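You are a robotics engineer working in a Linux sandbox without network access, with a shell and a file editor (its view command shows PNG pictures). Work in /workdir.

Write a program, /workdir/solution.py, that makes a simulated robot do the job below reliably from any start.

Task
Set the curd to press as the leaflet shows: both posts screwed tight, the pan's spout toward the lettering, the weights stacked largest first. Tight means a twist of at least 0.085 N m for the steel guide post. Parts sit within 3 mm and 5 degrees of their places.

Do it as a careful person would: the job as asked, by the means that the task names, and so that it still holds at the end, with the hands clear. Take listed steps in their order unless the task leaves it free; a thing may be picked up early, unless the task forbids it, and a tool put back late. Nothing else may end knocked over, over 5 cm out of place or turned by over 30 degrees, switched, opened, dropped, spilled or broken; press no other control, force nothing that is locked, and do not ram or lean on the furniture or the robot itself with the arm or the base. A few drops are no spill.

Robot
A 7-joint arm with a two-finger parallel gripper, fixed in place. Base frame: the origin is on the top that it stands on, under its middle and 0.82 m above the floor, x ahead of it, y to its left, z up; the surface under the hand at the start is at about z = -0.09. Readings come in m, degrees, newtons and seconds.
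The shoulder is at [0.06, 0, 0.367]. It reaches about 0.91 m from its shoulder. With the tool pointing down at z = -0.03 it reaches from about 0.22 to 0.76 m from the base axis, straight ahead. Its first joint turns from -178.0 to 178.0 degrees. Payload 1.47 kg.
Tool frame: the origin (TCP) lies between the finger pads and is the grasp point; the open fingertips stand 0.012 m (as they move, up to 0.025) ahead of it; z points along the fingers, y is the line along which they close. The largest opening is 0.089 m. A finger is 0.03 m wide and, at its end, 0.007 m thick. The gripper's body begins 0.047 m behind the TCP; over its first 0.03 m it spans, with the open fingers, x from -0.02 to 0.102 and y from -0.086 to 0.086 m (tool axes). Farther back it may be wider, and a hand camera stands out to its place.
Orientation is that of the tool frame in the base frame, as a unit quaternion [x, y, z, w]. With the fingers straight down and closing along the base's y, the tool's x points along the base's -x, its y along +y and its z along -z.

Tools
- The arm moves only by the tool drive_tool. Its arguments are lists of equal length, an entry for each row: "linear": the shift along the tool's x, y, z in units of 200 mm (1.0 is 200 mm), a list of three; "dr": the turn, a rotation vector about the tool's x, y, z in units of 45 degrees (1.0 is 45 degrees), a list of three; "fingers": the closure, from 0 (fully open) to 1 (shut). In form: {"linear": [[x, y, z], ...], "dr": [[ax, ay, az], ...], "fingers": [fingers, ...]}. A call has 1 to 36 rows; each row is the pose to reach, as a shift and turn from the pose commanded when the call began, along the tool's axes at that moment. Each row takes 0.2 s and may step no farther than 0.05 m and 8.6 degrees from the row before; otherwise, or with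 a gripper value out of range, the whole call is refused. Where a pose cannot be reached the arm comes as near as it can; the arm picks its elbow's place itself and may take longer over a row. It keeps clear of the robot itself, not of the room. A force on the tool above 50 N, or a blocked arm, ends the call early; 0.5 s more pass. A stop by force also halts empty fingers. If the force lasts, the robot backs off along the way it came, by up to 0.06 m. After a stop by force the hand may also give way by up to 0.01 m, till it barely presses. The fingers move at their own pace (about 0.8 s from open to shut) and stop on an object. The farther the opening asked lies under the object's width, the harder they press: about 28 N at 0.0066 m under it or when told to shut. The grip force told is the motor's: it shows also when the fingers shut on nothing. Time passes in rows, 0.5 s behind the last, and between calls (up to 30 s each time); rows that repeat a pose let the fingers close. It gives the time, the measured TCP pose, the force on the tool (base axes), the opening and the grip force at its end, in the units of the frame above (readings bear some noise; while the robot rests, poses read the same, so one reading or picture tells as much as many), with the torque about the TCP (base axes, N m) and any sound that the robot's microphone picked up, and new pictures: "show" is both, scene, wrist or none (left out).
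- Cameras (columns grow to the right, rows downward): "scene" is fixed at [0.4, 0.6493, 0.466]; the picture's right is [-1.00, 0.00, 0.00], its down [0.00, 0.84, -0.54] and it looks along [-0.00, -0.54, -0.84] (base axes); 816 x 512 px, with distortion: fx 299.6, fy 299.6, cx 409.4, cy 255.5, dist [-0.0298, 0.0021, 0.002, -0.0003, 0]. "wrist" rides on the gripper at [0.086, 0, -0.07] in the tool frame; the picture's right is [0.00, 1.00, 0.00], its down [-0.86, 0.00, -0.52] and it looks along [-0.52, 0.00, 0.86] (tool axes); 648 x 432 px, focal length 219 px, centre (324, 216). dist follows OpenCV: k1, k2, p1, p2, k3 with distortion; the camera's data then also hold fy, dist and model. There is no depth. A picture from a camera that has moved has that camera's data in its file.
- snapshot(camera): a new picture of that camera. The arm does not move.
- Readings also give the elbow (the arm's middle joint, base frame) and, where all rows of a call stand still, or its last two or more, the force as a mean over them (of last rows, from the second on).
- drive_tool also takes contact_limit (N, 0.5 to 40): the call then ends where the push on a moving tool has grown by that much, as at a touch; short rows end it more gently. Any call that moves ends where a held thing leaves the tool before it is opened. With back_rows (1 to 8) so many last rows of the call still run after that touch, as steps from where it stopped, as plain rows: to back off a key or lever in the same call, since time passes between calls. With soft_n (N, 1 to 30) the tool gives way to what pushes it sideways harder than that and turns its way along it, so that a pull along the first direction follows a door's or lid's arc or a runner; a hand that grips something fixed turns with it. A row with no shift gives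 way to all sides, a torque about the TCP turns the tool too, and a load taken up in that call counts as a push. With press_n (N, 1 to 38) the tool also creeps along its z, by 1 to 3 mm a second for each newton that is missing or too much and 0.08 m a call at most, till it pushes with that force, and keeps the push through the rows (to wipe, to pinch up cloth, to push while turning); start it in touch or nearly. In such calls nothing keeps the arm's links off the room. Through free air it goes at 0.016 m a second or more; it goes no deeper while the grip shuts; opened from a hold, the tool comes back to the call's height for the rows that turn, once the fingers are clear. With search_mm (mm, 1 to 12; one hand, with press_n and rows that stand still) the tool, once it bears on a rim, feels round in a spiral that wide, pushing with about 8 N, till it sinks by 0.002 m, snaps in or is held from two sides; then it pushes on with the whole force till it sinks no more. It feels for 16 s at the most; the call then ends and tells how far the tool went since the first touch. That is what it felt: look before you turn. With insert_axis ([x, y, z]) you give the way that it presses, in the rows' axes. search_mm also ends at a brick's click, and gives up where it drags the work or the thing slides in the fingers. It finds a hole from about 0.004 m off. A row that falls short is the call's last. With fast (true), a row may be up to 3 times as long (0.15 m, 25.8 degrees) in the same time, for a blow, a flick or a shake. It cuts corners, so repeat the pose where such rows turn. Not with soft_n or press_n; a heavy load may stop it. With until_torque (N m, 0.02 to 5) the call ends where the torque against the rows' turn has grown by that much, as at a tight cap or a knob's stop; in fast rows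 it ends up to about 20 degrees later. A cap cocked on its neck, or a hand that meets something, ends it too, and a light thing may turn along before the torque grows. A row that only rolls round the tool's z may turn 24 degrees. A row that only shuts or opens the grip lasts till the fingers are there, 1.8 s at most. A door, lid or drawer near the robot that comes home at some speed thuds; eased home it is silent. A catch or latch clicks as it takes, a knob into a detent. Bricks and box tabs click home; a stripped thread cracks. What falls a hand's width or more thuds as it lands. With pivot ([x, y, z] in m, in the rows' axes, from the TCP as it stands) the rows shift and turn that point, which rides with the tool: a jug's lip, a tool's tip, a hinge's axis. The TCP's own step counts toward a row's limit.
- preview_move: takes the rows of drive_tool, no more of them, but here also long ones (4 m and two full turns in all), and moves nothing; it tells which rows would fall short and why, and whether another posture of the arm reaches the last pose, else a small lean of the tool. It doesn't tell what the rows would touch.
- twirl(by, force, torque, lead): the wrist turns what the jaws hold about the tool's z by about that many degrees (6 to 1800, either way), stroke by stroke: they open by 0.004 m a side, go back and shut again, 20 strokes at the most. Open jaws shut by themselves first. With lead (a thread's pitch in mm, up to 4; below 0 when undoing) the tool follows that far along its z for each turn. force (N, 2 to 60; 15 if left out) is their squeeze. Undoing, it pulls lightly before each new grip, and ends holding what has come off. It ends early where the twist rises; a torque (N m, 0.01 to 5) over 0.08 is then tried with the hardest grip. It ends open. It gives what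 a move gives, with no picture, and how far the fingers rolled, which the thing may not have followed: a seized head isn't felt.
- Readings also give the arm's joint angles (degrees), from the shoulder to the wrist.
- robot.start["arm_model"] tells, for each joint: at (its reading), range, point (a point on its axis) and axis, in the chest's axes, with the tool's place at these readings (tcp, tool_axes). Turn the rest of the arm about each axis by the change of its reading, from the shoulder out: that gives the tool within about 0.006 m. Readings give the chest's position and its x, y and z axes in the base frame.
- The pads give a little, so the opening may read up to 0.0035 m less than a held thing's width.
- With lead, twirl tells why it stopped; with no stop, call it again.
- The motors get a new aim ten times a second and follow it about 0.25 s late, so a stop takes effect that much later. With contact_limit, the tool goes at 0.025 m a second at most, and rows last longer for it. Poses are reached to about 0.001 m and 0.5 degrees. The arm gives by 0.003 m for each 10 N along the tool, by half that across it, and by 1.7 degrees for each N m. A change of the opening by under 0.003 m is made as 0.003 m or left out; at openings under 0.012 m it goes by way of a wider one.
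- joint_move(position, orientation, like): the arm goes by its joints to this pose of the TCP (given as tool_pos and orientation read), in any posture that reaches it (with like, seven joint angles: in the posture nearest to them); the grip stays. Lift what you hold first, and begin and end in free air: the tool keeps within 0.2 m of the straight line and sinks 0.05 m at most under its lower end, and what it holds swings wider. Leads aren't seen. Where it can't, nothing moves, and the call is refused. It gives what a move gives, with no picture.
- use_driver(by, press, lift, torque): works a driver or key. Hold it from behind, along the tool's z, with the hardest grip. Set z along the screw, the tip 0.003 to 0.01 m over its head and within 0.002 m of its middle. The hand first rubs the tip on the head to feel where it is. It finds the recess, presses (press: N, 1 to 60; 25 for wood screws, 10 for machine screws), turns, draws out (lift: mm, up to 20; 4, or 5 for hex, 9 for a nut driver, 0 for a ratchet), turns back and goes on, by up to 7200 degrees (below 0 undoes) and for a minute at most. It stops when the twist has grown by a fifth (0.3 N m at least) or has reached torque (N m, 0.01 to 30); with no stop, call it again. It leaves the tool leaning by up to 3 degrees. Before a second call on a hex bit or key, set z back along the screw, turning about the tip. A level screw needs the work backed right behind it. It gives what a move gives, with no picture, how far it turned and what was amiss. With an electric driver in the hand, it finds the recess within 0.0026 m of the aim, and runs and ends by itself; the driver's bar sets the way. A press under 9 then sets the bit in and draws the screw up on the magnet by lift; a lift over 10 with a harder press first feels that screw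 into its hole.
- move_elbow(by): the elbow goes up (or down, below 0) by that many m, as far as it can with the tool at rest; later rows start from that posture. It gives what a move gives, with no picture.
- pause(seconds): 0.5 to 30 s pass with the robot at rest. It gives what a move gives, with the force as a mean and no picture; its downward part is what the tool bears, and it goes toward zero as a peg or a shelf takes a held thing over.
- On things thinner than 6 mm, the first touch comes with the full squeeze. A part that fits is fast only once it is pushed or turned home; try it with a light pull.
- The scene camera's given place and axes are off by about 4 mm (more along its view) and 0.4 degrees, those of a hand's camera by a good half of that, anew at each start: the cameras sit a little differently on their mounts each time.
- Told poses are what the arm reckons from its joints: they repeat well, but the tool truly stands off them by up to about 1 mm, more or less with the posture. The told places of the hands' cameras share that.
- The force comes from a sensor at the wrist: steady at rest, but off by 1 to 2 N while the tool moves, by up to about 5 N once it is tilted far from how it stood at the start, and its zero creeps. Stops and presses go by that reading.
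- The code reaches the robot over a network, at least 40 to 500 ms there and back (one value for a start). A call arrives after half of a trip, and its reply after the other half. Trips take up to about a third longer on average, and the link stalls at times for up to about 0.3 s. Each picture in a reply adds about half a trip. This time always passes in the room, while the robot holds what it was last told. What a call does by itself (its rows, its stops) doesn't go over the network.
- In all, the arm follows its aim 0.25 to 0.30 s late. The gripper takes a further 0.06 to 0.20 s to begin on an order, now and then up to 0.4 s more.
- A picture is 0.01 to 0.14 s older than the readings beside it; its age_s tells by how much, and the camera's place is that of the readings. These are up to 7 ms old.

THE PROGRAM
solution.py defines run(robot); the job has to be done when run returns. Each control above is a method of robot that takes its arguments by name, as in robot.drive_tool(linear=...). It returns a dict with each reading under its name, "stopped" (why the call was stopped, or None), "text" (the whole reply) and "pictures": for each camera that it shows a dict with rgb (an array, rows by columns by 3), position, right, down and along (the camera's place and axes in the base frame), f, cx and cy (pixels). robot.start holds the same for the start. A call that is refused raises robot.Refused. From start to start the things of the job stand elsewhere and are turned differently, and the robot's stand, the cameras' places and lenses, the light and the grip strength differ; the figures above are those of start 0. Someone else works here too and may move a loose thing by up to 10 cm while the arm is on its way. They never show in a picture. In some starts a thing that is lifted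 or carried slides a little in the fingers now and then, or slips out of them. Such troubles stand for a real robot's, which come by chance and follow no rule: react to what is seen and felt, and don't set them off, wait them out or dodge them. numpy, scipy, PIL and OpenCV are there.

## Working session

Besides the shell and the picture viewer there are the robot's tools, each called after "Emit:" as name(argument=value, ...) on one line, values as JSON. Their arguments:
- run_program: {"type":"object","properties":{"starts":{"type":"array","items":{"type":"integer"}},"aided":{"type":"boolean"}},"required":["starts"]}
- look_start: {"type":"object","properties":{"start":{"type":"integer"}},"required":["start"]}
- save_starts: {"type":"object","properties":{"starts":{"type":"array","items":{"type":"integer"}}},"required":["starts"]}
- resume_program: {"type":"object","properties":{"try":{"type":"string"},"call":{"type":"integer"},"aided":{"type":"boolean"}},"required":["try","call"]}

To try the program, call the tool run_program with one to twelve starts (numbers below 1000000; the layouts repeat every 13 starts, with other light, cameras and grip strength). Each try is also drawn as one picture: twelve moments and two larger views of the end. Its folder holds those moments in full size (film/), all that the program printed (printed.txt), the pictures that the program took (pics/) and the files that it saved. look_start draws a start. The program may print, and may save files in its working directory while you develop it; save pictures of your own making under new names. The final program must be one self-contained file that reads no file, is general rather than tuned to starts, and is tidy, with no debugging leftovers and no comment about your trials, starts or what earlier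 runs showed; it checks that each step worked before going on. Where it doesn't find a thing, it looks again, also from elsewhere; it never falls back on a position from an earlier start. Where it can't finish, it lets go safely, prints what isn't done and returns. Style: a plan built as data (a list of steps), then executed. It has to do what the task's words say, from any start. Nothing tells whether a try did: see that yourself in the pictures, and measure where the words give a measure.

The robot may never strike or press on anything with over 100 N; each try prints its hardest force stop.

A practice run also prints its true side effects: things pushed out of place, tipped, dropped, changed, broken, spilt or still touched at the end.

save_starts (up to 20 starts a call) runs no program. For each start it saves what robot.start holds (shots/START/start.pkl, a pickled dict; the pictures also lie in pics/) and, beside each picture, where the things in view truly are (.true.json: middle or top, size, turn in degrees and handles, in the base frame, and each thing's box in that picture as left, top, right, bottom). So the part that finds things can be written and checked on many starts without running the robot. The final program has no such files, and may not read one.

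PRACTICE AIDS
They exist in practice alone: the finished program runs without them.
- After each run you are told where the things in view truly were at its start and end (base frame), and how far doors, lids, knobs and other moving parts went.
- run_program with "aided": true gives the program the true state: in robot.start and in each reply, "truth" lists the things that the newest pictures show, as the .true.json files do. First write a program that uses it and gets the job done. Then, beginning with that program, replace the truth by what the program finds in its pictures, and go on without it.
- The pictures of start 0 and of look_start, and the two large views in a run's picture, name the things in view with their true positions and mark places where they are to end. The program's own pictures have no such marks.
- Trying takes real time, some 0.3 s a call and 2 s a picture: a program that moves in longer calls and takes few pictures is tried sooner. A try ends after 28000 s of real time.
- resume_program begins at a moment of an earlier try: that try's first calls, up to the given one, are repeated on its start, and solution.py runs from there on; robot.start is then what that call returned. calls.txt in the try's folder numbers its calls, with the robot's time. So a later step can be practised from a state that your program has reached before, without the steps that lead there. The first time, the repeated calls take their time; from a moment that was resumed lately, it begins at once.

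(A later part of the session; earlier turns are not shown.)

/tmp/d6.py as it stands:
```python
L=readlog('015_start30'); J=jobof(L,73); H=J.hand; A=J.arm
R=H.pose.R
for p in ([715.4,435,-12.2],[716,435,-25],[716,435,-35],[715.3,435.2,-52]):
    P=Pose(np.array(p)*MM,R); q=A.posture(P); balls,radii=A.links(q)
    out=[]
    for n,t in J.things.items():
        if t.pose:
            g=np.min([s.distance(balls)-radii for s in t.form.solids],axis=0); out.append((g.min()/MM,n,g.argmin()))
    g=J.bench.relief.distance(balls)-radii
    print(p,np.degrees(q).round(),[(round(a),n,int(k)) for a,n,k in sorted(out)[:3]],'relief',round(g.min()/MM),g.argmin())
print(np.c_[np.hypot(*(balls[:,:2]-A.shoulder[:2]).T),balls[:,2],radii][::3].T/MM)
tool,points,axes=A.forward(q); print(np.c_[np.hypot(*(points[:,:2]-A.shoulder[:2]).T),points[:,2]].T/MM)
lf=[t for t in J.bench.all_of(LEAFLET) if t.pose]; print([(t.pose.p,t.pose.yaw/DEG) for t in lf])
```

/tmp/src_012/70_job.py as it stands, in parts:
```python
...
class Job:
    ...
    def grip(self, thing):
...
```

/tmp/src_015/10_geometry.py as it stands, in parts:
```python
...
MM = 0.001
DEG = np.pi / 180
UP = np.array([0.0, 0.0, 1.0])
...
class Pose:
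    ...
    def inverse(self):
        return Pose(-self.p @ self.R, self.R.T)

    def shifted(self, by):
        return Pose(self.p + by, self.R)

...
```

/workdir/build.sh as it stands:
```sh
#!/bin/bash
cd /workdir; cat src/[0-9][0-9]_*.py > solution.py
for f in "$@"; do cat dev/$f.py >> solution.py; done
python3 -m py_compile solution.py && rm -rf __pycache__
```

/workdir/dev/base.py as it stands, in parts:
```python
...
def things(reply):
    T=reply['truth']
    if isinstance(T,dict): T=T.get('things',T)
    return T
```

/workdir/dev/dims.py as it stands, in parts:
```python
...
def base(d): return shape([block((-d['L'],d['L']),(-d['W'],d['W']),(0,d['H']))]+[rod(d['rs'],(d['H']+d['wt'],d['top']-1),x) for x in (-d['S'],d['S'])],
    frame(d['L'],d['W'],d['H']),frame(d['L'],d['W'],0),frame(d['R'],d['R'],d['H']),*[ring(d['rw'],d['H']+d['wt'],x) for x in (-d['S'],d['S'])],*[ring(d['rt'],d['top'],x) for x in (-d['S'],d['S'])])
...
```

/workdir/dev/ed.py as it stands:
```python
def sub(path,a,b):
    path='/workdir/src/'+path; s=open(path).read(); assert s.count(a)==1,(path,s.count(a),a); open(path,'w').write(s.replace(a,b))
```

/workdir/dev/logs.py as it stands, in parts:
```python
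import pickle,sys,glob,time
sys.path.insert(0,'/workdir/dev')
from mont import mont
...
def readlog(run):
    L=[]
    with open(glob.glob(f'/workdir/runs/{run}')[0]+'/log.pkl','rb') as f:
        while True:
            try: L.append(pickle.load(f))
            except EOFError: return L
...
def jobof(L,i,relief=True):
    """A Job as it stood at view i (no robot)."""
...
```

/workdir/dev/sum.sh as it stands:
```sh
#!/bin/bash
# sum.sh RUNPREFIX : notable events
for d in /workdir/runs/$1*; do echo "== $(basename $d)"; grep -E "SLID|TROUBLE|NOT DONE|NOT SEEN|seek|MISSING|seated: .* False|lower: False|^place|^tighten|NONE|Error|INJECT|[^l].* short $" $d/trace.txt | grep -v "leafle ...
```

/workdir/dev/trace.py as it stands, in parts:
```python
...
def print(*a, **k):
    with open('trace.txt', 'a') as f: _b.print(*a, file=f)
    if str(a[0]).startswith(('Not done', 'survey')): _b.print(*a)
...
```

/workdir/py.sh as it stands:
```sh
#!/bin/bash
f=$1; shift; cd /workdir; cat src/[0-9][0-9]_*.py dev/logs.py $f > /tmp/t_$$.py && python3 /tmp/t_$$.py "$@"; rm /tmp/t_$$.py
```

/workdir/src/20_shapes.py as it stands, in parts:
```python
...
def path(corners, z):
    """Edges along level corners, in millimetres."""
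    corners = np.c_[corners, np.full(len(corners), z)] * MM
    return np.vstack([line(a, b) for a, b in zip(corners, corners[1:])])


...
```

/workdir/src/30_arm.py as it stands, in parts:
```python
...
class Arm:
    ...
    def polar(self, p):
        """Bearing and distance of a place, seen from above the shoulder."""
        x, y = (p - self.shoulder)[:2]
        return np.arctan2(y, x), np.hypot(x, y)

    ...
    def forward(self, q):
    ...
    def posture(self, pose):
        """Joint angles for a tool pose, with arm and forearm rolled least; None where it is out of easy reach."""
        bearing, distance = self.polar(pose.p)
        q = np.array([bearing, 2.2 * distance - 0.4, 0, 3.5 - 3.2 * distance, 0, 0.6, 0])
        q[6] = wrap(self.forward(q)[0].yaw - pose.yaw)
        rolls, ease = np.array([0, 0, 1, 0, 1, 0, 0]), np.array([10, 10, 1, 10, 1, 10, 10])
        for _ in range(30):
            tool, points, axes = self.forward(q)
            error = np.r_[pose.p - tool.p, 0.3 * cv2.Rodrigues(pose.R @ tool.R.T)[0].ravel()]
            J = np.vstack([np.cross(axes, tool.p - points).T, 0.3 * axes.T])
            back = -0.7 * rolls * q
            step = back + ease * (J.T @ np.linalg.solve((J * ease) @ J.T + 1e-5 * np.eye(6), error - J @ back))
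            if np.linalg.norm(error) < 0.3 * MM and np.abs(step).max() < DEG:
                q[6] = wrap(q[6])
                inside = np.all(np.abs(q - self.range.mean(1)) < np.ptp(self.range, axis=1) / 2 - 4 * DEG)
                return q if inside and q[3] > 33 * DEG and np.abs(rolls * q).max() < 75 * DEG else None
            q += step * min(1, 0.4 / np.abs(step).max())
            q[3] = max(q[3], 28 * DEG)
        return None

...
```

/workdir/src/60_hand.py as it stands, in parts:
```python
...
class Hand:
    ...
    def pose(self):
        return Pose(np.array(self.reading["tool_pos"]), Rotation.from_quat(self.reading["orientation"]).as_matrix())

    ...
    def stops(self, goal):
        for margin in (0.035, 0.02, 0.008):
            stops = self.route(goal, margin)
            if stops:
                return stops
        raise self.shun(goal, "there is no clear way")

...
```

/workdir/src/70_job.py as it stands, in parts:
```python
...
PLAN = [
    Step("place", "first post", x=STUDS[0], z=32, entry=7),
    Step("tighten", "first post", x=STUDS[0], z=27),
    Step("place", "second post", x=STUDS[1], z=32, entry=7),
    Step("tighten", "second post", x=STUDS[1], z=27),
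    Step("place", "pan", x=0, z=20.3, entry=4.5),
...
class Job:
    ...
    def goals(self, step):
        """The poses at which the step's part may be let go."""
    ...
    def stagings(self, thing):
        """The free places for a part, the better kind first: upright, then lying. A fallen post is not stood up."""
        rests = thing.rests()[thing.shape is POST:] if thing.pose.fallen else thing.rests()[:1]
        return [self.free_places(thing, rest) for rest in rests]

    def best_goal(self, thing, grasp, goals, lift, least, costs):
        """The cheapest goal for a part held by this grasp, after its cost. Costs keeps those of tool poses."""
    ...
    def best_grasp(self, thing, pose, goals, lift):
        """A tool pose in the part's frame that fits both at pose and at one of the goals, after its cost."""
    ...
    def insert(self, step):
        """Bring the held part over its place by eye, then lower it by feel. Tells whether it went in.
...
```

View /tmp/d7.png

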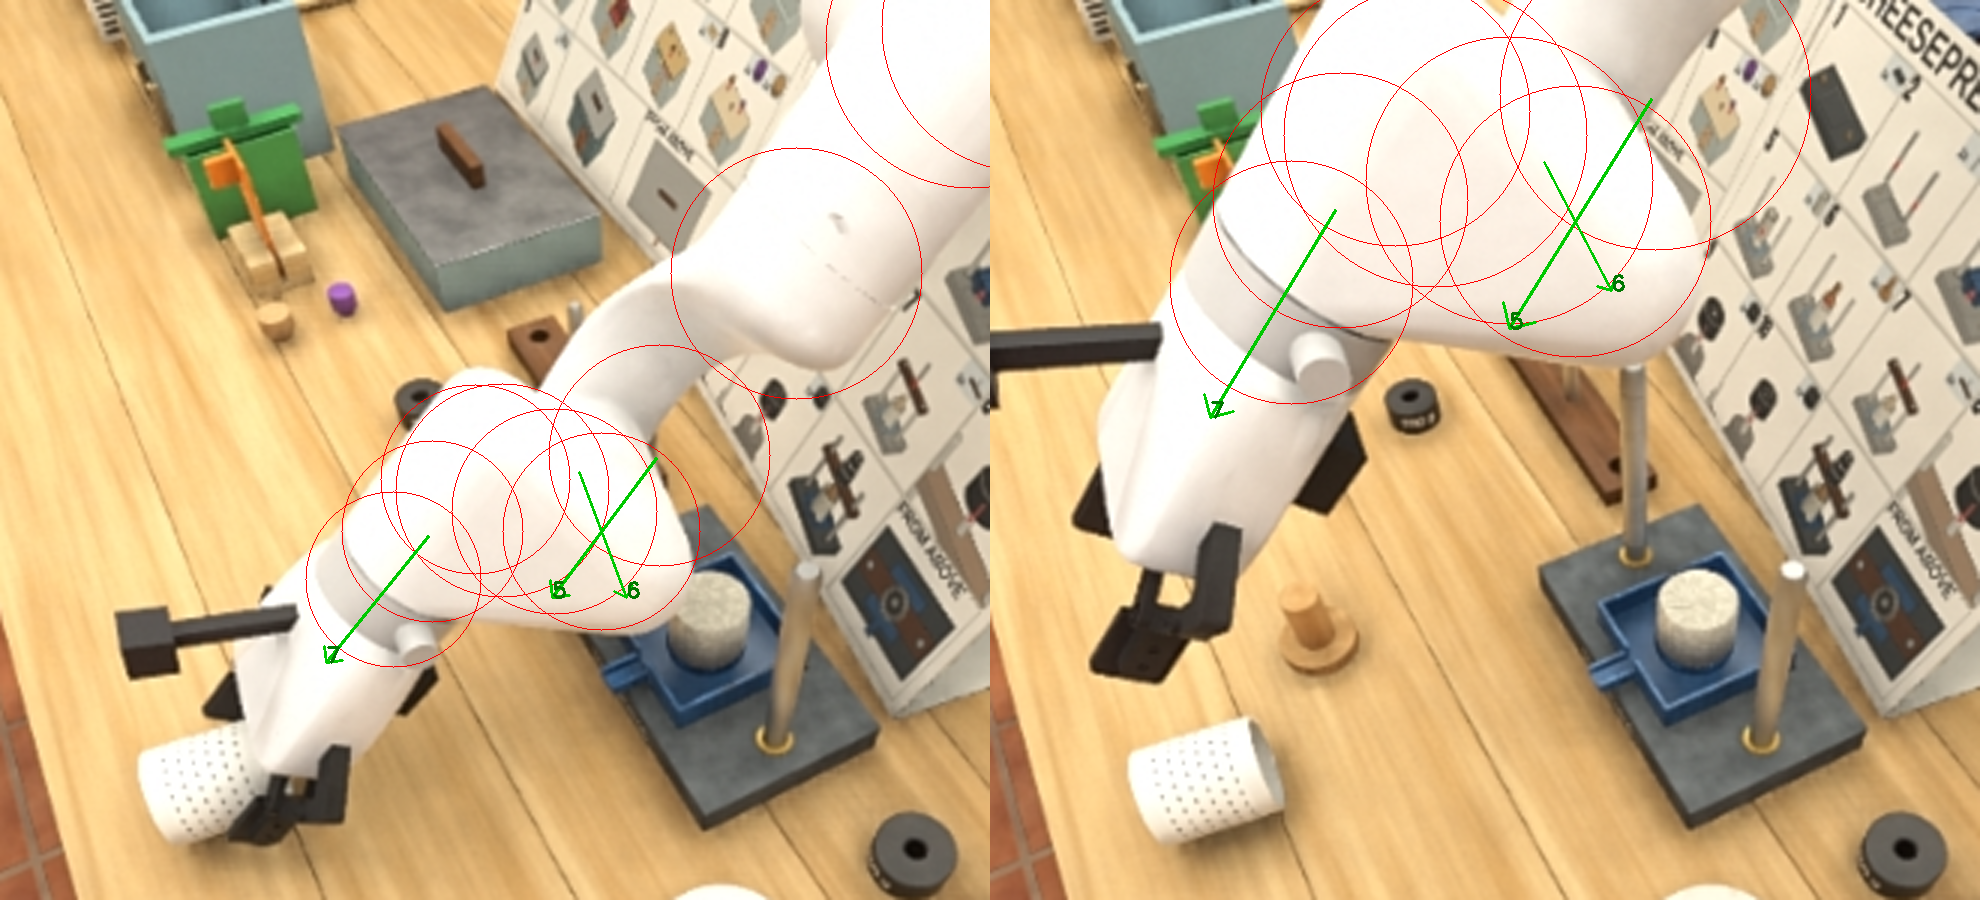

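```bash
cd /workdir && python3 - <<'EOF'
import sys; sys.path.insert(0,'/workdir/dev')
from ed import sub
s=open('/workdir/src/30_arm.py').read()
a=s.index('        tool, points, axes = self.forward(q)\n        chain'); 
s=s[:a]+'''        _, points, axes = self.forward(q)
        forearm, wrist, flange = points[4] - 0.26 * axes[4], points[4], points[6]
        side, motor = wrist - 0.055 * axes[5], flange - 0.09 * axes[6]
        links = [(points[1], points[2], 0.06), (points[2], points[3], 0.06), (points[3], forearm, 0.055),
                 (forearm, wrist, 0.055), (side - 0.09 * axes[4], side, 0.045),
                 (wrist, motor, 0.055), (motor, flange, 0.045)]
        return np.vstack([np.linspace(a, b, 6) for a, b, _ in links]), np.repeat([radius for *_, radius in links], 6)
'''
open('/workdir/src/30_arm.py','w').write(s)
EOF
./py.sh /tmp/d6.py | head -4; cat dev/t_plan.py | head -40
```

```text
[715.4, 435, -12.2] [29. 85.  7. 60. -1. -9. -9.] [(1, 'first post', 28), (47, 'second post', 22), (79, 'curd', 23)] relief 140 29
[716, 435, -25] [29. 88.  7. 57. -1. -9. -9.] [(-5, 'first post', 27), (40, 'second post', 22), (67, 'curd', 23)] relief 128 29
[716, 435, -35] [ 29.  90.   8.  54.  -1.  -8. -10.] [(-10, 'first post', 27), (35, 'second post', 22), (58, 'curd', 23)] relief 121 28
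[715.3, 435.2, -52] [ 30.  94.   8.  48.  -1.  -7. -10.] [(-16, 'first post', 26), (29, 'second post', 22), (42, 'curd', 23)] relief 106 27
for k in map(int,sys.argv[1:]):
    V,T=load(k); V=V[2:]; S=pickle.load(open(f'shots/{k}/start.pkl','rb'))
    class R: start=S
    J=Job(R); B=J.bench; B.mount=V[0].mount; t0=time.time()
    B.level,B.table=find_table(V,T['base'].p,0.1+T['base'].p[2]); J.base.pose=T['base']
    J.overview=lambda *a: V
    J.find_things(); print(k,'found %.1fs'%(time.time()-t0),[n for n,t in J.things.items() if not t.pose])
    if k in (0,6): 
        im=np.clip(B.relief.ground*3000,0,255).astype(np.uint8); cv2.imwrite(f'/tmp/rel{k}.png',im[::-1])
    for n in ('pan','follower'):
        try: J.free_places(J.things[n])
        except Trouble: print('   no free place',n)
    for step in PLAN:
        t0=time.time(); th=J.things[step.part]; goals=[J.base.pose@p for p in J.places(step)]
        g=J.best_grasp(th,goals,step.entry*MM+0.02); tag=''
        if not g:
            fp=J.free_places(th); g=J.best_grasp(th,fp,0.03); tag='STAGED %.2f'%np.linalg.norm(fp[0].p-th.pose.p)
            if g: th.pose=J.best_goal(th,g,fp,0.03,{})[1]; g=J.best_grasp(th,goals,step.entry*MM+0.02)
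        if not g: print('   NO GRASP',step.part,tag); th.seat=J.places(step)[0]; th.pose=goals[0]; continue
        c,goal=J.best_goal(th,g,goals,step.entry*MM+0.02,{})
        H=J.hand; P=(th.pose@g).shifted(0.045*UP); H.reading=dict(S,tool_pos=P.p,orientation=Rotation.from_matrix(P.R).as_quat(),width=th.grip.width*MM); H.reading['joint angles']=np.degrees(H.arm.posture(P)); H.held,H.hold=th,g.inverse()
        t1=time.time(); r=H.route((goal@g).shifted((step.entry*MM+0.02)*UP),0.025); H.held=None
        if tag or not r or g.lean>20*DEG or c>5 or step.part=='pan': print('   %-13s r%.2f tilt %2.0f pick %.1f place %.1f'%(step.part,J.arm.polar(th.pose.p)[1],g.lean/DEG,H.cost(th.pose@g,H.skin(th.grip.approach),B.obstacles()),c),'route',r and [round(((p@g.inverse()).p[2]-B.level)/MM) for p in r],'%.1f+%.1fs'%(t1-t0,time.time()-t1),tag,flush=True)
        th.pose=goal; th.seat=J.base.pose.inverse()@goal
```

```bash
cd /workdir && cat > dev/t_plan.py <<'EOF'
# plan the whole job offline from the surveyed state of logged runs
for pat in sys.argv[1:]:
  for d in sorted(glob.glob('/workdir/runs/'+pat)):
    run=d.split('/')[-1]; L=readlog(run); ks=[j for j,m in enumerate(L) if 'reach_for' in m['where']]
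    if not ks: continue
    J=jobof(L,ks[0]); H=J.hand; B=J.bench; out=[]; del L
    for step in PLAN:
        if step.action!='place': continue
        th=J.things[step.part]; goals=J.goals(step); t0=time.time()
        c,g=J.best_grasp(th,th.pose,goals,step.lift); tag=''; r0=J.arm.polar(th.pose.p)[1]
        if not g:
            fp=J.stagings(th)[0]; c,g=J.best_grasp(th,th.pose,fp,0.035); tag=' STAGED'
            if g: th.pose=J.best_goal(th,g,fp,0.035,0.5*MM,{})[1]; c,g=J.best_grasp(th,th.pose,goals,step.lift)
        if not g: out.append(f'{step.part} r{r0:.2f} NO GRASP{tag}'); goal=goals[0]
        else:
            goal=J.best_goal(th,g,goals,step.lift,0.5*MM,{})[1]
            P=(th.pose@g).shifted(0.045*UP); H.reading=dict(H.reading,tool_pos=P.p,orientation=Rotation.from_matrix(P.R).as_quat(),width=th.grip.shut*MM); H.reading['joint angles']=np.degrees(H.arm.posture(P)); H.held,H.hold=th,g.inverse()
            try: r=H.stops((goal@g).shifted(step.lift*UP))
            except Trouble: r=None
            H.held=None
            if tag or not r or g.lean>20*DEG or c>12: out.append('%s r%.2f t%.0f c%.0f%s%s'%(step.part,r0,g.lean/DEG,c,tag,'' if r else ' NO ROUTE'))
        th.pose=goal; th.seat=J.base.pose.inverse()@goal
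    print(run,'; '.join(out),flush=True)
EOF
time ./py.sh dev/t_plan.py '013_*' '015_*' '012_start1[46789]' '012_start2[04]'
```

```text
013_start15 pan r0.78 t0 c11 STAGED; curd r0.62 t0 c13
013_start21 small weight r0.79 t28 c10
013_start22 curd r0.72 t5 c14
013_start23 curd r0.60 t0 c12
013_start25 pan r0.14 t28 c26; curd r0.48 t0 c13
013_start26 hoop r0.77 t36 c20
013_start27 pan r0.74 t5 c13
013_start28 pan r0.78 t0 c11 STAGED; curd r0.62 t0 c13
015_start29 pan r0.78 t22 c22
015_start30 pan r0.62 t0 c14; follower r0.75 t0 c4 STAGED
015_start31 pan r0.76 t16 c22
015_start32 curd r0.66 t0 c12
015_start33 pan r0.66 t0 c15; curd r0.67 t0 c12
015_start34 small weight r0.79 t28 c10
015_start35 curd r0.72 t5 c13
015_start36 
real	6m57.407s
user	6m56.184s
sys	0m1.282s
```

```bash
cd /workdir && ./build.sh trace
```

```text
(no output)
```

Emit:
run_program(starts=[37,38,39,40,41,42,43,44,45,46,47,48], aided=true)

```text
start 37: the program ran to its end; ended at 621 s after 206 calls; force stops 0; side effects: none; picture: runs/017_start37/film.png
truly, at the start (base frame, m): cheese press base middle [0.459, 0.246, -0.07], turned 157.0 degrees; blue whey pan middle [0.764, 0.33, -0.079], turned -141.0 degrees; wrapped curd middle [0.202, 0.476, -0.07], turned -136.0 degrees; perforated cheese hoop middle [0.61, 0.509, -0.055], turned -85.0 degrees; wooden follower middle [0.554, 0.431, -0.062], turned 64.0 degrees; pressing bar middle [0.641, 0.02, -0.04], turned 141.0 degrees; large iron weight middle [0.281, 0.33, -0.076], turned -130.0 degrees; medium iron weight middle [0.462, 0.581, -0.079], turned -37.0 degrees; small iron weight middle [0.768, 0.06, -0.079], turned -37.0 degrees; steel guide post middle [0.327, 0.523, -0.002], turned 165.0 degrees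; steel guide post middle [0.269, 0.539, -0.002], turned 165.0 degrees; drilled post rest middle [0.298, 0.531, -0.072], turned 165.0 degrees; leaflet middle [0.295, 0.097, 0.043], turned 137.0 degrees; curd stand middle [0.416, 0.465, -0.087], turned 135.0 degrees
truly, at the end (base frame, m): cheese press base middle [0.459, 0.246, -0.07], turned 157.0 degrees; blue whey pan middle [0.805, 0.299, -0.079], turned -142.0 degrees; wrapped curd middle [0.202, 0.476, -0.07], turned -136.0 degrees; perforated cheese hoop middle [0.61, 0.509, -0.055], turned -85.0 degrees; wooden follower middle [0.554, 0.431, -0.062], turned 64.0 degrees; pressing bar middle [0.641, 0.02, -0.04], turned 141.0 degrees; large iron weight middle [0.281, 0.33, -0.076], turned -130.0 degrees; medium iron weight middle [0.462, 0.581, -0.079], turned -37.0 degrees; small iron weight middle [0.768, 0.06, -0.079], turned -37.0 degrees; steel guide post middle [0.537, 0.213, 0.017], turned 172.0 degrees; steel guide post middle [0.381, 0.28, 0.017], turned 132.0 degrees
Not done: place pan, place curd, place hoop, place follower, place bar, place large weight, place medium weight, place small weight

start 38: the program ran to its end; ended at 855 s after 340 calls; force stops 0; side effects: none; picture: runs/017_start38/film.png
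truly, at the start (base frame, m): cheese press base middle [0.476, -0.026, 0.02], turned 145.0 degrees; blue whey pan middle [0.211, 0.028, 0.011], turned 144.0 degrees; wrapped curd middle [0.389, -0.343, 0.026], turned -173.0 degrees; perforated cheese hoop middle [0.238, -0.208, 0.035], turned -169.0 degrees; wooden follower middle [0.43, -0.17, 0.028], turned -71.0 degrees; pressing bar middle [0.345, 0.207, 0.05], turned -121.0 degrees; large iron weight middle [0.506, -0.402, 0.014], turned 36.0 degrees; medium iron weight middle [0.575, -0.166, 0.011], turned -118.0 degrees; small iron weight middle [0.262, 0.285, 0.011], turned 8.0 degrees; steel guide post middle [0.677, -0.205, 0.088], turned -27.0 degrees; steel guide post middle [0.731, -0.232, 0.088], turned -27.0 degrees; leaflet middle [0.641, 0.102, 0.133], turned -45.0 degrees
truly, at the end (base frame, m): cheese press base middle [0.476, -0.026, 0.02], turned 145.0 degrees; blue whey pan middle [0.484, -0.015, 0.032], turned 145.0 degrees; perforated cheese hoop middle [0.477, -0.026, 0.06], turned -129.0 degrees; wooden follower middle [0.478, -0.026, 0.098], turned -32.0 degrees; pressing bar middle [0.477, -0.026, 0.176], turned -35.0 degrees; large iron weight middle [0.477, -0.026, 0.156], turned 46.0 degrees; medium iron weight middle [0.478, -0.026, 0.181], turned -88.0 degrees; small iron weight middle [0.477, -0.026, 0.204], turned 27.0 degrees; steel guide post middle [0.407, 0.023, 0.107], turned 0.0 degrees; steel guide post middle [0.546, -0.075, 0.107], turned -13.0 degrees; leaflet middle [0.641, 0.102, 0.133], turned -45.0 degrees; drilled post rest middle [0.704, -0.219, 0.018], turned -27.0 degrees; curd stand middle [0.413, -0.309, 0.003], turned -56.0 degrees

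start 39: the program ran to its end; ended at 817 s after 335 calls; force stops 0; side effects: none; picture: runs/017_start39/film.png
truly, at the start (base frame, m): cheese press base middle [0.492, 0.345, -0.07], turned 141.0 degrees; blue whey pan middle [0.73, 0.282, -0.079], turned 132.0 degrees; wrapped curd middle [0.333, 0.538, -0.07], turned -81.0 degrees; perforated cheese hoop middle [0.701, 0.425, -0.055], turned 120.0 degrees; wooden follower middle [0.555, 0.5, -0.062], turned -96.0 degrees; pressing bar middle [0.625, 0.116, -0.04], turned 136.0 degrees; large iron weight middle [0.296, 0.433, -0.076], turned -76.0 degrees; medium iron weight middle [0.338, 0.683, -0.079], turned 136.0 degrees; small iron weight middle [0.707, 0.136, -0.079], turned -29.0 degrees; steel guide post middle [0.188, 0.462, -0.002], turned 119.0 degrees; steel guide post middle [0.159, 0.514, -0.002], turned 119.0 degrees; leaflet middle [0.338, 0.162, 0.043], turned 133.0 degrees; leaflet middle [0.671, -0.248, 0.043], turned 135.0 degrees
truly, at the end (base frame, m): cheese press base middle [0.49, 0.343, -0.07], turned 141.0 degrees; blue whey pan middle [0.499, 0.353, -0.058], turned 141.0 degrees; perforated cheese hoop middle [0.49, 0.344, -0.03], turned 80.0 degrees; wooden follower middle [0.491, 0.344, 0.008], turned -135.0 degrees; pressing bar middle [0.491, 0.343, 0.086], turned 141.0 degrees; large iron weight middle [0.49, 0.342, 0.066], turned -84.0 degrees; medium iron weight middle [0.491, 0.343, 0.091], turned 97.0 degrees; small iron weight middle [0.49, 0.342, 0.114], turned -8.0 degrees; steel guide post middle [0.556, 0.29, 0.017], turned 73.0 degrees; steel guide post middle [0.424, 0.397, 0.017], turned 97.0 degrees; leaflet middle [0.338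, 0.162, 0.043], turned 133.0 degrees; curd stand middle [0.416, 0.536, -0.087], turned 135.0 degrees

start 40: the program ran to its end; ended at 1100 s after 402 calls; force stops 0; side effects: none; picture: runs/017_start40/film.png
truly, at the start (base frame, m): cheese press base middle [0.524, 0.174, -0.07], turned 136.0 degrees; blue whey pan middle [0.771, 0.25, -0.079], turned 148.0 degrees; wrapped curd middle [0.48, 0.483, -0.07], turned -45.0 degrees; perforated cheese hoop middle [0.701, 0.374, -0.055], turned 77.0 degrees; wooden follower middle [0.708, 0.098, -0.062], turned 8.0 degrees; pressing bar middle [0.721, -0.059, -0.04], turned 128.0 degrees; large iron weight middle [0.208, 0.256, -0.076], turned 16.0 degrees; medium iron weight middle [0.426, 0.567, -0.079], turned -163.0 degrees; small iron weight middle [0.631, 0.27, -0.079], turned -115.0 degrees; steel guide post middle [0.341, 0.375, -0.002], turned 125.0 degrees; steel guide post middle [0.306, 0.424, -0.002], turned 125.0 degrees; curd stand middle [0.486, 0.395, -0.087], turned 135.0 degrees; leaflet middle [0.371, 0.031, 0.043], turned 137.0 degrees; drilled post rest middle [0.324, 0.399, -0.072], turned 125.0 degrees
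truly, at the end (base frame, m): cheese press base middle [0.524, 0.174, -0.07], turned 136.0 degrees; blue whey pan middle [0.534, 0.183, -0.058], turned 136.0 degrees; wrapped curd middle [0.525, 0.173, -0.039], turned 167.0 degrees; perforated cheese hoop middle [0.525, 0.174, -0.03], turned 34.0 degrees; wooden follower middle [0.75, 0.111, -0.07], turned 69.0 degrees; pressing bar middle [0.721, -0.059, -0.04], turned 128.0 degrees; large iron weight middle [0.208, 0.256, -0.076], turned 16.0 degrees; medium iron weight middle [0.426, 0.567, -0.079], turned -163.0 degrees; small iron weight middle [0.631, 0.27, -0.079], turned -115.0 degrees; steel guide post middle [0.585, 0.115, 0.017], turned 55.0 degrees; steel guide post middle [0.463, 0.233, 0.017], turned 100.0 degrees; purple cell plug middle [0.95, -0.083, -0.078], turned 135.0 degrees; cork bung middle [0.992, -0.04, -0.078], turned 135.0 degrees; leaflet middle [0.371, 0.031, 0.043], turned 137.0 degrees; hive roof middle [0.898, -0.247, -0.055], turned 135.0 degrees; curd stand middle [0.486, 0.395, -0.087], turned 135.0 degrees
Not done: place follower, place bar, place large weight, place medium weight, place small weight

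start 41: the program ran to its end; ended at 886 s after 363 calls; force stops 0; side effects: none; picture: runs/017_start41/film.png
truly, at the start (base frame, m): cheese press base middle [0.524, 0.24, -0.07], turned 142.0 degrees; blue whey pan middle [0.753, 0.35, -0.079], turned -136.0 degrees; wrapped curd middle [0.487, 0.45, -0.066], turned 50.0 degrees; perforated cheese hoop middle [0.585, 0.383, -0.055], turned 129.0 degrees; wooden follower middle [0.681, 0.139, -0.062], turned 17.0 degrees; pressing bar middle [0.601, -0.052, -0.04], turned 46.0 degrees; large iron weight middle [0.36, 0.338, -0.076], turned -69.0 degrees; medium iron weight middle [0.298, 0.476, -0.079], turned 7.0 degrees; small iron weight middle [0.743, 0.025, -0.079], turned -3.0 degrees; steel guide post middle [0.23, 0.313, -0.002], turned 147.0 degrees; steel guide post middle [0.179, 0.346, -0.002], turned 147.0 degrees; leaflet middle [0.342, 0.06, 0.043], turned 135.0 degrees
truly, at the end (base frame, m): cheese press base middle [0.525, 0.24, -0.07], turned 142.0 degrees; blue whey pan middle [0.533, 0.25, -0.058], turned 141.0 degrees; perforated cheese hoop middle [0.525, 0.24, -0.03], turned 72.0 degrees; wooden follower middle [0.525, 0.239, 0.008], turned 9.0 degrees; pressing bar middle [0.525, 0.24, 0.086], turned 142.0 degrees; large iron weight middle [0.525, 0.239, 0.066], turned -62.0 degrees; medium iron weight middle [0.525, 0.239, 0.091], turned -31.0 degrees; small iron weight middle [0.524, 0.239, 0.114], turned 18.0 degrees; steel guide post middle [0.591, 0.187, 0.017], turned 56.0 degrees; steel guide post middle [0.458, 0.292, 0.017], turned 109.0 degrees; leaflet middle [0.342, 0.06, 0.043], turned 135.0 degrees; curd stand middle [0.431, 0.448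, -0.087], turned 103.0 degrees; drilled post rest middle [0.204, 0.329, -0.072], turned 147.0 degrees

start 42: the program ran to its end; ended at 763 s after 313 calls; force stops 0; side effects: none; picture: runs/017_start42/film.png
truly, at the start (base frame, m): cheese press base middle [0.553, -0.208, -0.07], turned 97.0 degrees; blue whey pan middle [0.701, -0.472, -0.079], turned 51.0 degrees; wrapped curd middle [0.465, 0.08, -0.07], turned 89.0 degrees; perforated cheese hoop middle [0.709, -0.268, -0.055], turned -22.0 degrees; wooden follower middle [0.741, -0.144, -0.062], turned 88.0 degrees; pressing bar middle [0.474, -0.474, -0.04], turned -98.0 degrees; large iron weight middle [0.545, -0.007, -0.076], turned -65.0 degrees; medium iron weight middle [0.816, 0.004, -0.079], turned 38.0 degrees; small iron weight middle [0.575, -0.474, -0.079], turned -106.0 degrees; steel guide post middle [0.546, 0.09, -0.002], turned 62.0 degrees; steel guide post middle [0.574, 0.143, -0.002], turned 62.0 degrees; leaflet middle [0.318, -0.197, 0.043], turned 92.0 degrees; sock middle [0.019, -0.377, 0.005], its own corners (two of the hem, then the upper outer ends) [[0.173, -0.494, 0.007], [0.079, -0.309, 0.002], [-0.168, -0.308, 0.003], [-0.161, -0.388, 0.003]], the middle of its top edge [0.068, -0.393, 0.002], 100% lying open
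truly, at the end (base frame, m): cheese press base middle [0.553, -0.208, -0.07], turned 97.0 degrees; blue whey pan middle [0.567, -0.206, -0.058], turned 97.0 degrees; perforated cheese hoop middle [0.553, -0.208, -0.03], turned -44.0 degrees; wooden follower middle [0.554, -0.209, 0.008], turned 65.0 degrees; pressing bar middle [0.554, -0.208, 0.086], turned -83.0 degrees; large iron weight middle [0.554, -0.209, 0.066], turned -133.0 degrees; medium iron weight middle [0.554, -0.208, 0.091], turned 15.0 degrees; small iron weight middle [0.554, -0.208, 0.114], turned -84.0 degrees; steel guide post middle [0.564, -0.292, 0.017], turned 11.0 degrees; steel guide post middle [0.543, -0.123, 0.017], turned 42.0 degrees; leaflet middle [0.318, -0.197, 0.043], turned 92.0 degrees; curd stand middle [0.673, -0.015, -0.087], turned 90.0 degrees; drilled post rest middle [0.56, 0.116, -0.072], turned 62.0 degrees

start 43: the program ran to its end; ended at 761 s after 323 calls; force stops 0; side effects: none; picture: runs/017_start43/film.png
truly, at the start (base frame, m): cheese press base middle [0.479, 0.267, -0.07], turned 135.0 degrees; blue whey pan middle [0.664, 0.193, -0.079], turned 131.0 degrees; wrapped curd middle [0.541, 0.44, -0.07], turned 23.0 degrees; perforated cheese hoop middle [0.646, 0.38, -0.055], turned 118.0 degrees; wooden follower middle [0.733, 0.323, -0.062], turned -80.0 degrees; pressing bar middle [0.638, 0.052, -0.04], turned -47.0 degrees; large iron weight middle [0.493, 0.566, -0.076], turned 18.0 degrees; medium iron weight middle [0.322, 0.375, -0.079], turned -53.0 degrees; small iron weight middle [0.76, 0.092, -0.079], turned 39.0 degrees; steel guide post middle [0.255, 0.426, -0.002], turned 158.0 degrees; steel guide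 post middle [0.2, 0.449, -0.002], turned 158.0 degrees; leaflet middle [0.398, 0.051, 0.043], turned 127.0 degrees
truly, at the end (base frame, m): cheese press base middle [0.478, 0.266, -0.07], turned 135.0 degrees; blue whey pan middle [0.487, 0.275, -0.058], turned 135.0 degrees; perforated cheese hoop middle [0.478, 0.267, -0.03], turned 73.0 degrees; wooden follower middle [0.478, 0.267, 0.008], turned -126.0 degrees; pressing bar middle [0.478, 0.266, 0.086], turned -45.0 degrees; large iron weight middle [0.478, 0.266, 0.066], turned -13.0 degrees; medium iron weight middle [0.478, 0.266, 0.091], turned -158.0 degrees; small iron weight middle [0.478, 0.266, 0.114], turned 69.0 degrees; steel guide post middle [0.538, 0.206, 0.017], turned 172.0 degrees; steel guide post middle [0.418, 0.326, 0.017], turned 134.0 degrees; leaflet middle [0.398, 0.051, 0.043], turned 127.0 degrees; curd stand middle [0.416, 0.465, -0.087], turned 135.0 degrees; drilled post rest middle [0.227, 0.438, -0.072], turned 158.0 degrees

start 44: the program ran to its end; ended at 832 s after 319 calls; force stops 0; side effects: none; picture: runs/017_start44/film.png
truly, at the start (base frame, m): cheese press base middle [0.465, 0.242, -0.07], turned 131.0 degrees; blue whey pan middle [0.789, 0.222, -0.079], turned 36.0 degrees; wrapped curd middle [0.413, 0.597, -0.07], turned -99.0 degrees; perforated cheese hoop middle [0.603, 0.385, -0.055], turned 122.0 degrees; wooden follower middle [0.533, 0.443, -0.062], turned -153.0 degrees; pressing bar middle [0.623, 0.063, -0.04], turned 133.0 degrees; large iron weight middle [0.329, 0.411, -0.076], turned 21.0 degrees; medium iron weight middle [0.234, 0.467, -0.079], turned 119.0 degrees; small iron weight middle [0.624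, 0.164, -0.079], turned 131.0 degrees; steel guide post middle [0.161, 0.357, -0.002], turned 107.0 degrees; steel guide post middle [0.144, 0.414, -0.002], turned 107.0 degrees; drilled post rest middle [0.153, 0.385, -0.072], turned 107.0 degrees; curd stand middle [0.416, 0.465, -0.087], turned 135.0 degrees; leaflet middle [0.351, 0.09, 0.043], turned 135.0 degrees
truly, at the end (base frame, m): cheese press base middle [0.465, 0.242, -0.07], turned 131.0 degrees; blue whey pan middle [0.474, 0.25, -0.058], turned 130.0 degrees; perforated cheese hoop middle [0.465, 0.242, -0.03], turned 73.0 degrees; wooden follower middle [0.465, 0.243, 0.008], turned 158.0 degrees; pressing bar middle [0.465, 0.242, 0.086], turned 131.0 degrees; large iron weight middle [0.465, 0.242, 0.066], turned -29.0 degrees; medium iron weight middle [0.465, 0.242, 0.091], turned 88.0 degrees; small iron weight middle [0.465, 0.242, 0.114], turned -158.0 degrees; steel guide post middle [0.52, 0.177, 0.017], turned 60.0 degrees; steel guide post middle [0.409, 0.306, 0.017], turned 77.0 degrees; leaflet middle [0.351, 0.09, 0.043], turned 135.0 degrees; curd stand middle [0.416, 0.465, -0.087], turned 135.0 degrees

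start 45: the program ran to its end; ended at 922 s after 356 calls; force stops 0; side effects: none; picture: runs/017_start45/film.png
truly, at the start (base frame, m): cheese press base middle [0.499, -0.022, 0.02], turned 136.0 degrees; blue whey pan middle [0.337, -0.196, 0.011], turned 55.0 degrees; wrapped curd middle [0.599, -0.375, 0.02], turned 96.0 degrees; perforated cheese hoop middle [0.225, -0.024, 0.035], turned 145.0 degrees; wooden follower middle [0.435, -0.35, 0.028], turned -77.0 degrees; pressing bar middle [0.301, 0.173, 0.05], turned -50.0 degrees; large iron weight middle [0.64, -0.13, 0.014], turned -54.0 degrees; medium iron weight middle [0.379, -0.072, 0.011], turned 34.0 degrees; small iron weight middle [0.242, 0.1, 0.011], turned -91.0 degrees; steel guide post middle [0.754, -0.149, 0.088], turned -77.0 degrees; steel guide post middle [0.768, -0.208, 0.088], turned -77.0 degrees; curd stand middle [0.504, -0.253, 0.003], turned -45.0 degrees; leaflet middle [0.621, 0.128, 0.133], turned -45.0 degrees
truly, at the end (base frame, m): cheese press base middle [0.499, -0.022, 0.02], turned 136.0 degrees; blue whey pan middle [0.508, -0.013, 0.032], turned 136.0 degrees; perforated cheese hoop middle [0.498, -0.022, 0.06], turned 146.0 degrees; wooden follower middle [0.498, -0.022, 0.098], turned -31.0 degrees; pressing bar middle [0.499, -0.022, 0.176], turned -44.0 degrees; large iron weight middle [0.499, -0.022, 0.156], turned -52.0 degrees; medium iron weight middle [0.499, -0.022, 0.181], turned 155.0 degrees; small iron weight middle [0.499, -0.022, 0.204], turned -93.0 degrees; steel guide post middle [0.437, 0.037, 0.107], turned -52.0 degrees; steel guide post middle [0.56, -0.081, 0.107], turned -43.0 degrees; leaflet middle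 [0.621, 0.128, 0.133], turned -45.0 degrees; curd stand middle [0.504, -0.253, 0.003], turned -45.0 degrees; drilled post rest middle [0.761, -0.179, 0.018], turned -77.0 degrees

start 46: the program ran to its end; ended at 854 s after 325 calls; force stops 0; side effects: none; picture: runs/017_start46/film.png
truly, at the start (base frame, m): cheese press base middle [0.468, 0.303, -0.07], turned 134.0 degrees; blue whey pan middle [0.674, 0.199, -0.079], turned -51.0 degrees; wrapped curd middle [0.412, 0.574, -0.064], turned 163.0 degrees; perforated cheese hoop middle [0.725, 0.366, -0.055], turned -155.0 degrees; wooden follower middle [0.555, 0.543, -0.062], turned -122.0 degrees; pressing bar middle [0.763, 0.132, -0.04], turned -125.0 degrees; large iron weight middle [0.152, 0.461, -0.076], turned -1.0 degrees; medium iron weight middle [0.226, 0.603, -0.079], turned -50.0 degrees; small iron weight middle [0.632, 0.315, -0.079], turned -7.0 degrees; steel guide post middle [0.295, 0.46, -0.002], turned 137.0 degrees; steel guide post middle [0.251, 0.501, -0.002], turned 137.0 degrees; leaflet middle [0.326, 0.182, 0.043], turned 134.0 degrees; sock middle [0.209, -0.182, 0.005], its own corners (two of the hem, then the upper outer ends) [[0.401, -0.156, 0.007], [0.204, -0.092, 0.002], [0.028, -0.266, 0.003], [0.09, -0.318, 0.003]], the middle of its top edge [0.256, -0.159, 0.002], 100% lying open
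truly, at the end (base frame, m): cheese press base middle [0.468, 0.303, -0.07], turned 134.0 degrees; blue whey pan middle [0.477, 0.311, -0.058], turned 134.0 degrees; perforated cheese hoop middle [0.468, 0.302, -0.03], turned 174.0 degrees; wooden follower middle [0.468, 0.303, 0.008], turned 177.0 degrees; pressing bar middle [0.468, 0.303, 0.086], turned -46.0 degrees; large iron weight middle [0.468, 0.303, 0.066], turned -62.0 degrees; medium iron weight middle [0.468, 0.303, 0.091], turned 11.0 degrees; small iron weight middle [0.468, 0.302, 0.114], turned 6.0 degrees; steel guide post middle [0.526, 0.241, 0.017], turned 62.0 degrees; steel guide post middle [0.409, 0.364, 0.017], turned 106.0 degrees; leaflet middle [0.326, 0.182, 0.043], turned 134.0 degrees; drilled post rest middle [0.273, 0.481, -0.072], turned 137.0 degrees; curd stand middle [0.452, 0.587, -0.087], turned 128.0 degrees

start 47: the program ran to its end; ended at 811 s after 333 calls; force stops 0; side effects: none; picture: runs/017_start47/film.png
truly, at the start (base frame, m): cheese press base middle [0.564, -0.07, -0.07], turned 85.0 degrees; blue whey pan middle [0.576, -0.351, -0.079], turned -14.0 degrees; wrapped curd middle [0.628, 0.254, -0.07], turned -125.0 degrees; perforated cheese hoop middle [0.803, -0.09, -0.055], turned 113.0 degrees; wooden follower middle [0.751, 0.003, -0.062], turned -134.0 degrees; pressing bar middle [0.444, -0.315, -0.04], turned -75.0 degrees; large iron weight middle [0.313, 0.256, -0.076], turned 79.0 degrees; medium iron weight middle [0.457, 0.116, -0.079], turned 111.0 degrees; small iron weight middle [0.755, -0.369, -0.079], turned -57.0 degrees; steel guide post middle [0.497, 0.201, -0.002], turned 93.0 degrees; steel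 guide post middle [0.493, 0.261, -0.002], turned 93.0 degrees; drilled post rest middle [0.495, 0.231, -0.072], turned 93.0 degrees; curd stand middle [0.623, 0.135, -0.087], turned 90.0 degrees
truly, at the end (base frame, m): cheese press base middle [0.564, -0.07, -0.07], turned 85.0 degrees; blue whey pan middle [0.577, -0.071, -0.058], turned 85.0 degrees; perforated cheese hoop middle [0.564, -0.07, -0.03], turned 63.0 degrees; wooden follower middle [0.564, -0.071, 0.008], turned 176.0 degrees; pressing bar middle [0.564, -0.07, 0.086], turned -95.0 degrees; large iron weight middle [0.564, -0.07, 0.066], turned -1.0 degrees; medium iron weight middle [0.564, -0.07, 0.091], turned 61.0 degrees; small iron weight middle [0.564, -0.07, 0.114], turned -32.0 degrees; steel guide post middle [0.556, -0.155, 0.017], turned 21.0 degrees; steel guide post middle [0.571, 0.014, 0.017], turned 62.0 degrees; leaflet middle [0.279, -0.016, 0.043], turned 91.0 degrees; curd stand middle [0.623, 0.135, -0.087], turned 90.0 degrees; drilled post rest middle [0.495, 0.23, -0.072], turned 94.0 degrees

start 48: the program ran to its end; ended at 1350 s after 464 calls; force stops 0; side effects: none; picture: runs/017_start48/film.png
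truly, at the start (base frame, m): cheese press base middle [0.487, 0.322, -0.07], turned 148.0 degrees; blue whey pan middle [0.658, 0.208, -0.079], turned 142.0 degrees; wrapped curd middle [0.445, 0.605, -0.07], turned -7.0 degrees; perforated cheese hoop middle [0.656, 0.378, -0.055], turned 149.0 degrees; wooden follower middle [0.604, 0.459, -0.062], turned -122.0 degrees; pressing bar middle [0.631, 0.065, -0.04], turned 135.0 degrees; large iron weight middle [0.318, 0.407, -0.076], turned 128.0 degrees; medium iron weight middle [0.129, 0.419, -0.079], turned 125.0 degrees; small iron weight middle [0.72, 0.129, -0.079], turned 140.0 degrees; steel guide post middle [0.281, 0.542, -0.002], turned 136.0 degrees; steel guide post middle [0.238, 0.584, -0.002], turned 136.0 degrees; drilled post rest middle [0.26, 0.563, -0.072], turned 136.0 degrees; leaflet middle [0.299, 0.21, 0.043], turned 135.0 degrees; curd stand middle [0.38, 0.501, -0.087], turned 135.0 degrees
truly, at the end (base frame, m): cheese press base middle [0.487, 0.322, -0.07], turned 148.0 degrees; blue whey pan middle [0.494, 0.333, -0.058], turned 148.0 degrees; wrapped curd middle [0.488, 0.322, -0.039], turned 7.0 degrees; perforated cheese hoop middle [0.488, 0.321, -0.03], turned -152.0 degrees; wooden follower middle [0.624, 0.333, -0.07], turned -168.0 degrees; pressing bar middle [0.631, 0.065, -0.04], turned 135.0 degrees; large iron weight middle [0.318, 0.407, -0.076], turned 128.0 degrees; medium iron weight middle [0.129, 0.419, -0.079], turned 125.0 degrees; small iron weight middle [0.72, 0.129, -0.079], turned 140.0 degrees; steel guide post middle [0.56, 0.277, 0.017], turned 67.0 degrees; steel guide post middle [0.415, 0.366, 0.017], turned 104.0 degrees
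Not done: place follower, place bar, place large weight, place medium weight, place small weight
```

```bash
cd /workdir; dev/sum.sh 017 130 9
```

```text
== 017_start37
place pan: there is no way to grasp it
 attempt: place pan try 1 NOT DONE t=407
 seek: pan 4 views 0.70 at [812.4 286.9 -90.5] leeway 0 err [-0.7 -1.9 -0.5] lean 0.0/0 yaw 0.3
place pan: there is no way to grasp it
 attempt: place pan try 2 NOT DONE t=433
 seek: pan 4 views 0.67 at [812.5 286.9 -90.5] leeway 0 err [-0.5 -1.9 -0.5] lean 0.0/0 yaw 0.1
place pan: there is no way to grasp it
 attempt: place pan try 3 NOT DONE t=456
 seek: pan 4 views 0.68 at [812. 285.9 -90.6] leeway 0 err [-1. -2.9 -0.6] lean 0.0/0 yaw 0.1
== 017_start38
 in_fingers: pan 0.82 hold [-7.9 46.3 47.6] [44.5 -0.1] err [-0.1 0. -1.4] lean 22.8/23 yaw 0.8 SLID
 TROUBLE in drive_tool put_down/carry: it slipped out of the fingers
place pan: it slipped out of the fingers
 attempt: place pan try 1 NOT DONE t=431
 seek: pan 4 views 0.58 at [ 319.2 -113.8 -0.1] leeway 0 err [ 0.6 0. -0.1] lean 0.0/0 yaw 1.0
 in_fingers: curd 0.85 hold [ 0.7 -0. 34.3] [-2.6 -0.1] err [-0.4 0.5 -0.7] lean 0.7/0 SLID
 in_fingers: small weight 0.60 hold [ 1.7 -0.1 30. ] [-2.5 0.1] err [-0.7 0.4 0.5] lean 2.4/1 SLID
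== 017_start39
 attempt: place hoop try 1 NOT DONE t=517
== 017_start40
place curd: a move ended early
 attempt: place curd try 1 NOT DONE t=458
 in_fingers: curd 0.74 hold [ 0.8 0. 40.2] [-2.3 -0.2] err [ 0. 0.3 -0.2] lean 1.3/1 SLID
 TROUBLE in joint_move insert/carry: it slipped out of the fingers
place follower: it slipped out of the fingers
 attempt: place follower try 1 NOT DONE t=574
 seek: follower 4 views 0.40 at [783.3 88.7 -62.6] leeway 0 err [ 0.4 1. -0.4] lean 73.5/107
 seek: follower 8 views 0.43 at [782.9 87.9 -61. ] leeway 0 err [-0. 0.1 1.1] lean 73.5/107
 search: follower MISSING
== 017_start41
 search: rack 0.64; curd stand 0.79; pan MISSING; curd 0.73; hoop MISSING; follower 0.64; bar 0.74; large weight 0.86; medium weig
 attempt: place pan try 1 NOT DONE t=471
== 017_start42
== 017_start43
== 017_start44
 in_fingers: medium weight 0.66 hold [-0.1 -0. 30.4] [ 0.7 -0.2] err [-0.4 -0.5 -0.3] lean 0.8/0 SLID
== 017_start45
 in_fingers: curd 0.83 hold [ 0.8 0.1 41.3] [ 0.2 -0.2] err [-0.3 0.9 -0.3] lean 0.5/0 SLID
 TROUBLE in drive_tool insert/carry: it slipped out of the fingers
place large weight: it slipped out of the fingers
 attempt: place large weight try 1 NOT DONE t=681
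 seek: large weight 4 views 0.73 at [ 636.3 -141.6 -0.1] leeway 0 err [-0.7 0.4 -0.1] lean 0.0/0
 route: NONE margin 0.008
place small weight: there is no clear way
 attempt: place small weight try 1 NOT DONE t=835
 in_fingers: small weight 0.26 hold [ 6. -0.1 31.6] [-23.1 0.3] err [ 1.7 1.2 214.8] lean 18.8/7 SLID
== 017_start46
== 017_start47
place pan: the fingers did not get round it
 attempt: place pan try 1 NOT DONE t=389
 in_fingers: small weight 0.77 hold [-9.1 0.1 31.5] [33.1 -0. ] err [-2. -0.4 -1.6] lean 7.1/0 SLID
== 017_start48
 TROUBLE in joint_move insert/carry: it slipped out of the fingers
place follower: it slipped out of the fingers
 attempt: place follower try 1 NOT DONE t=540
 seek: follower 4 views 0.16 at [628.6 277.3 -89.7] leeway 0 err [ 4.6 -55.7 8. ] lean 0.0/107
 seek: follower 8 views 0.17 at [631.7 343.5 -89.6] leeway 0 err [ 7.7 10.5 8.1] lean 0.0/107
 seek: follower 12 views 0.16 at [631.5 343.5 -89.6] leeway 0 err [ 7.5 10.5 8.1] lean 0.0/107
place follower: it was not found again
 attempt: place follower try 2 NOT DONE t=632
 seek: follower 4 views 0.17 at [627.5 278.9 -91. ] leeway 0 err [ 3.5 -54.1 6.7] lean 0.0/107
```

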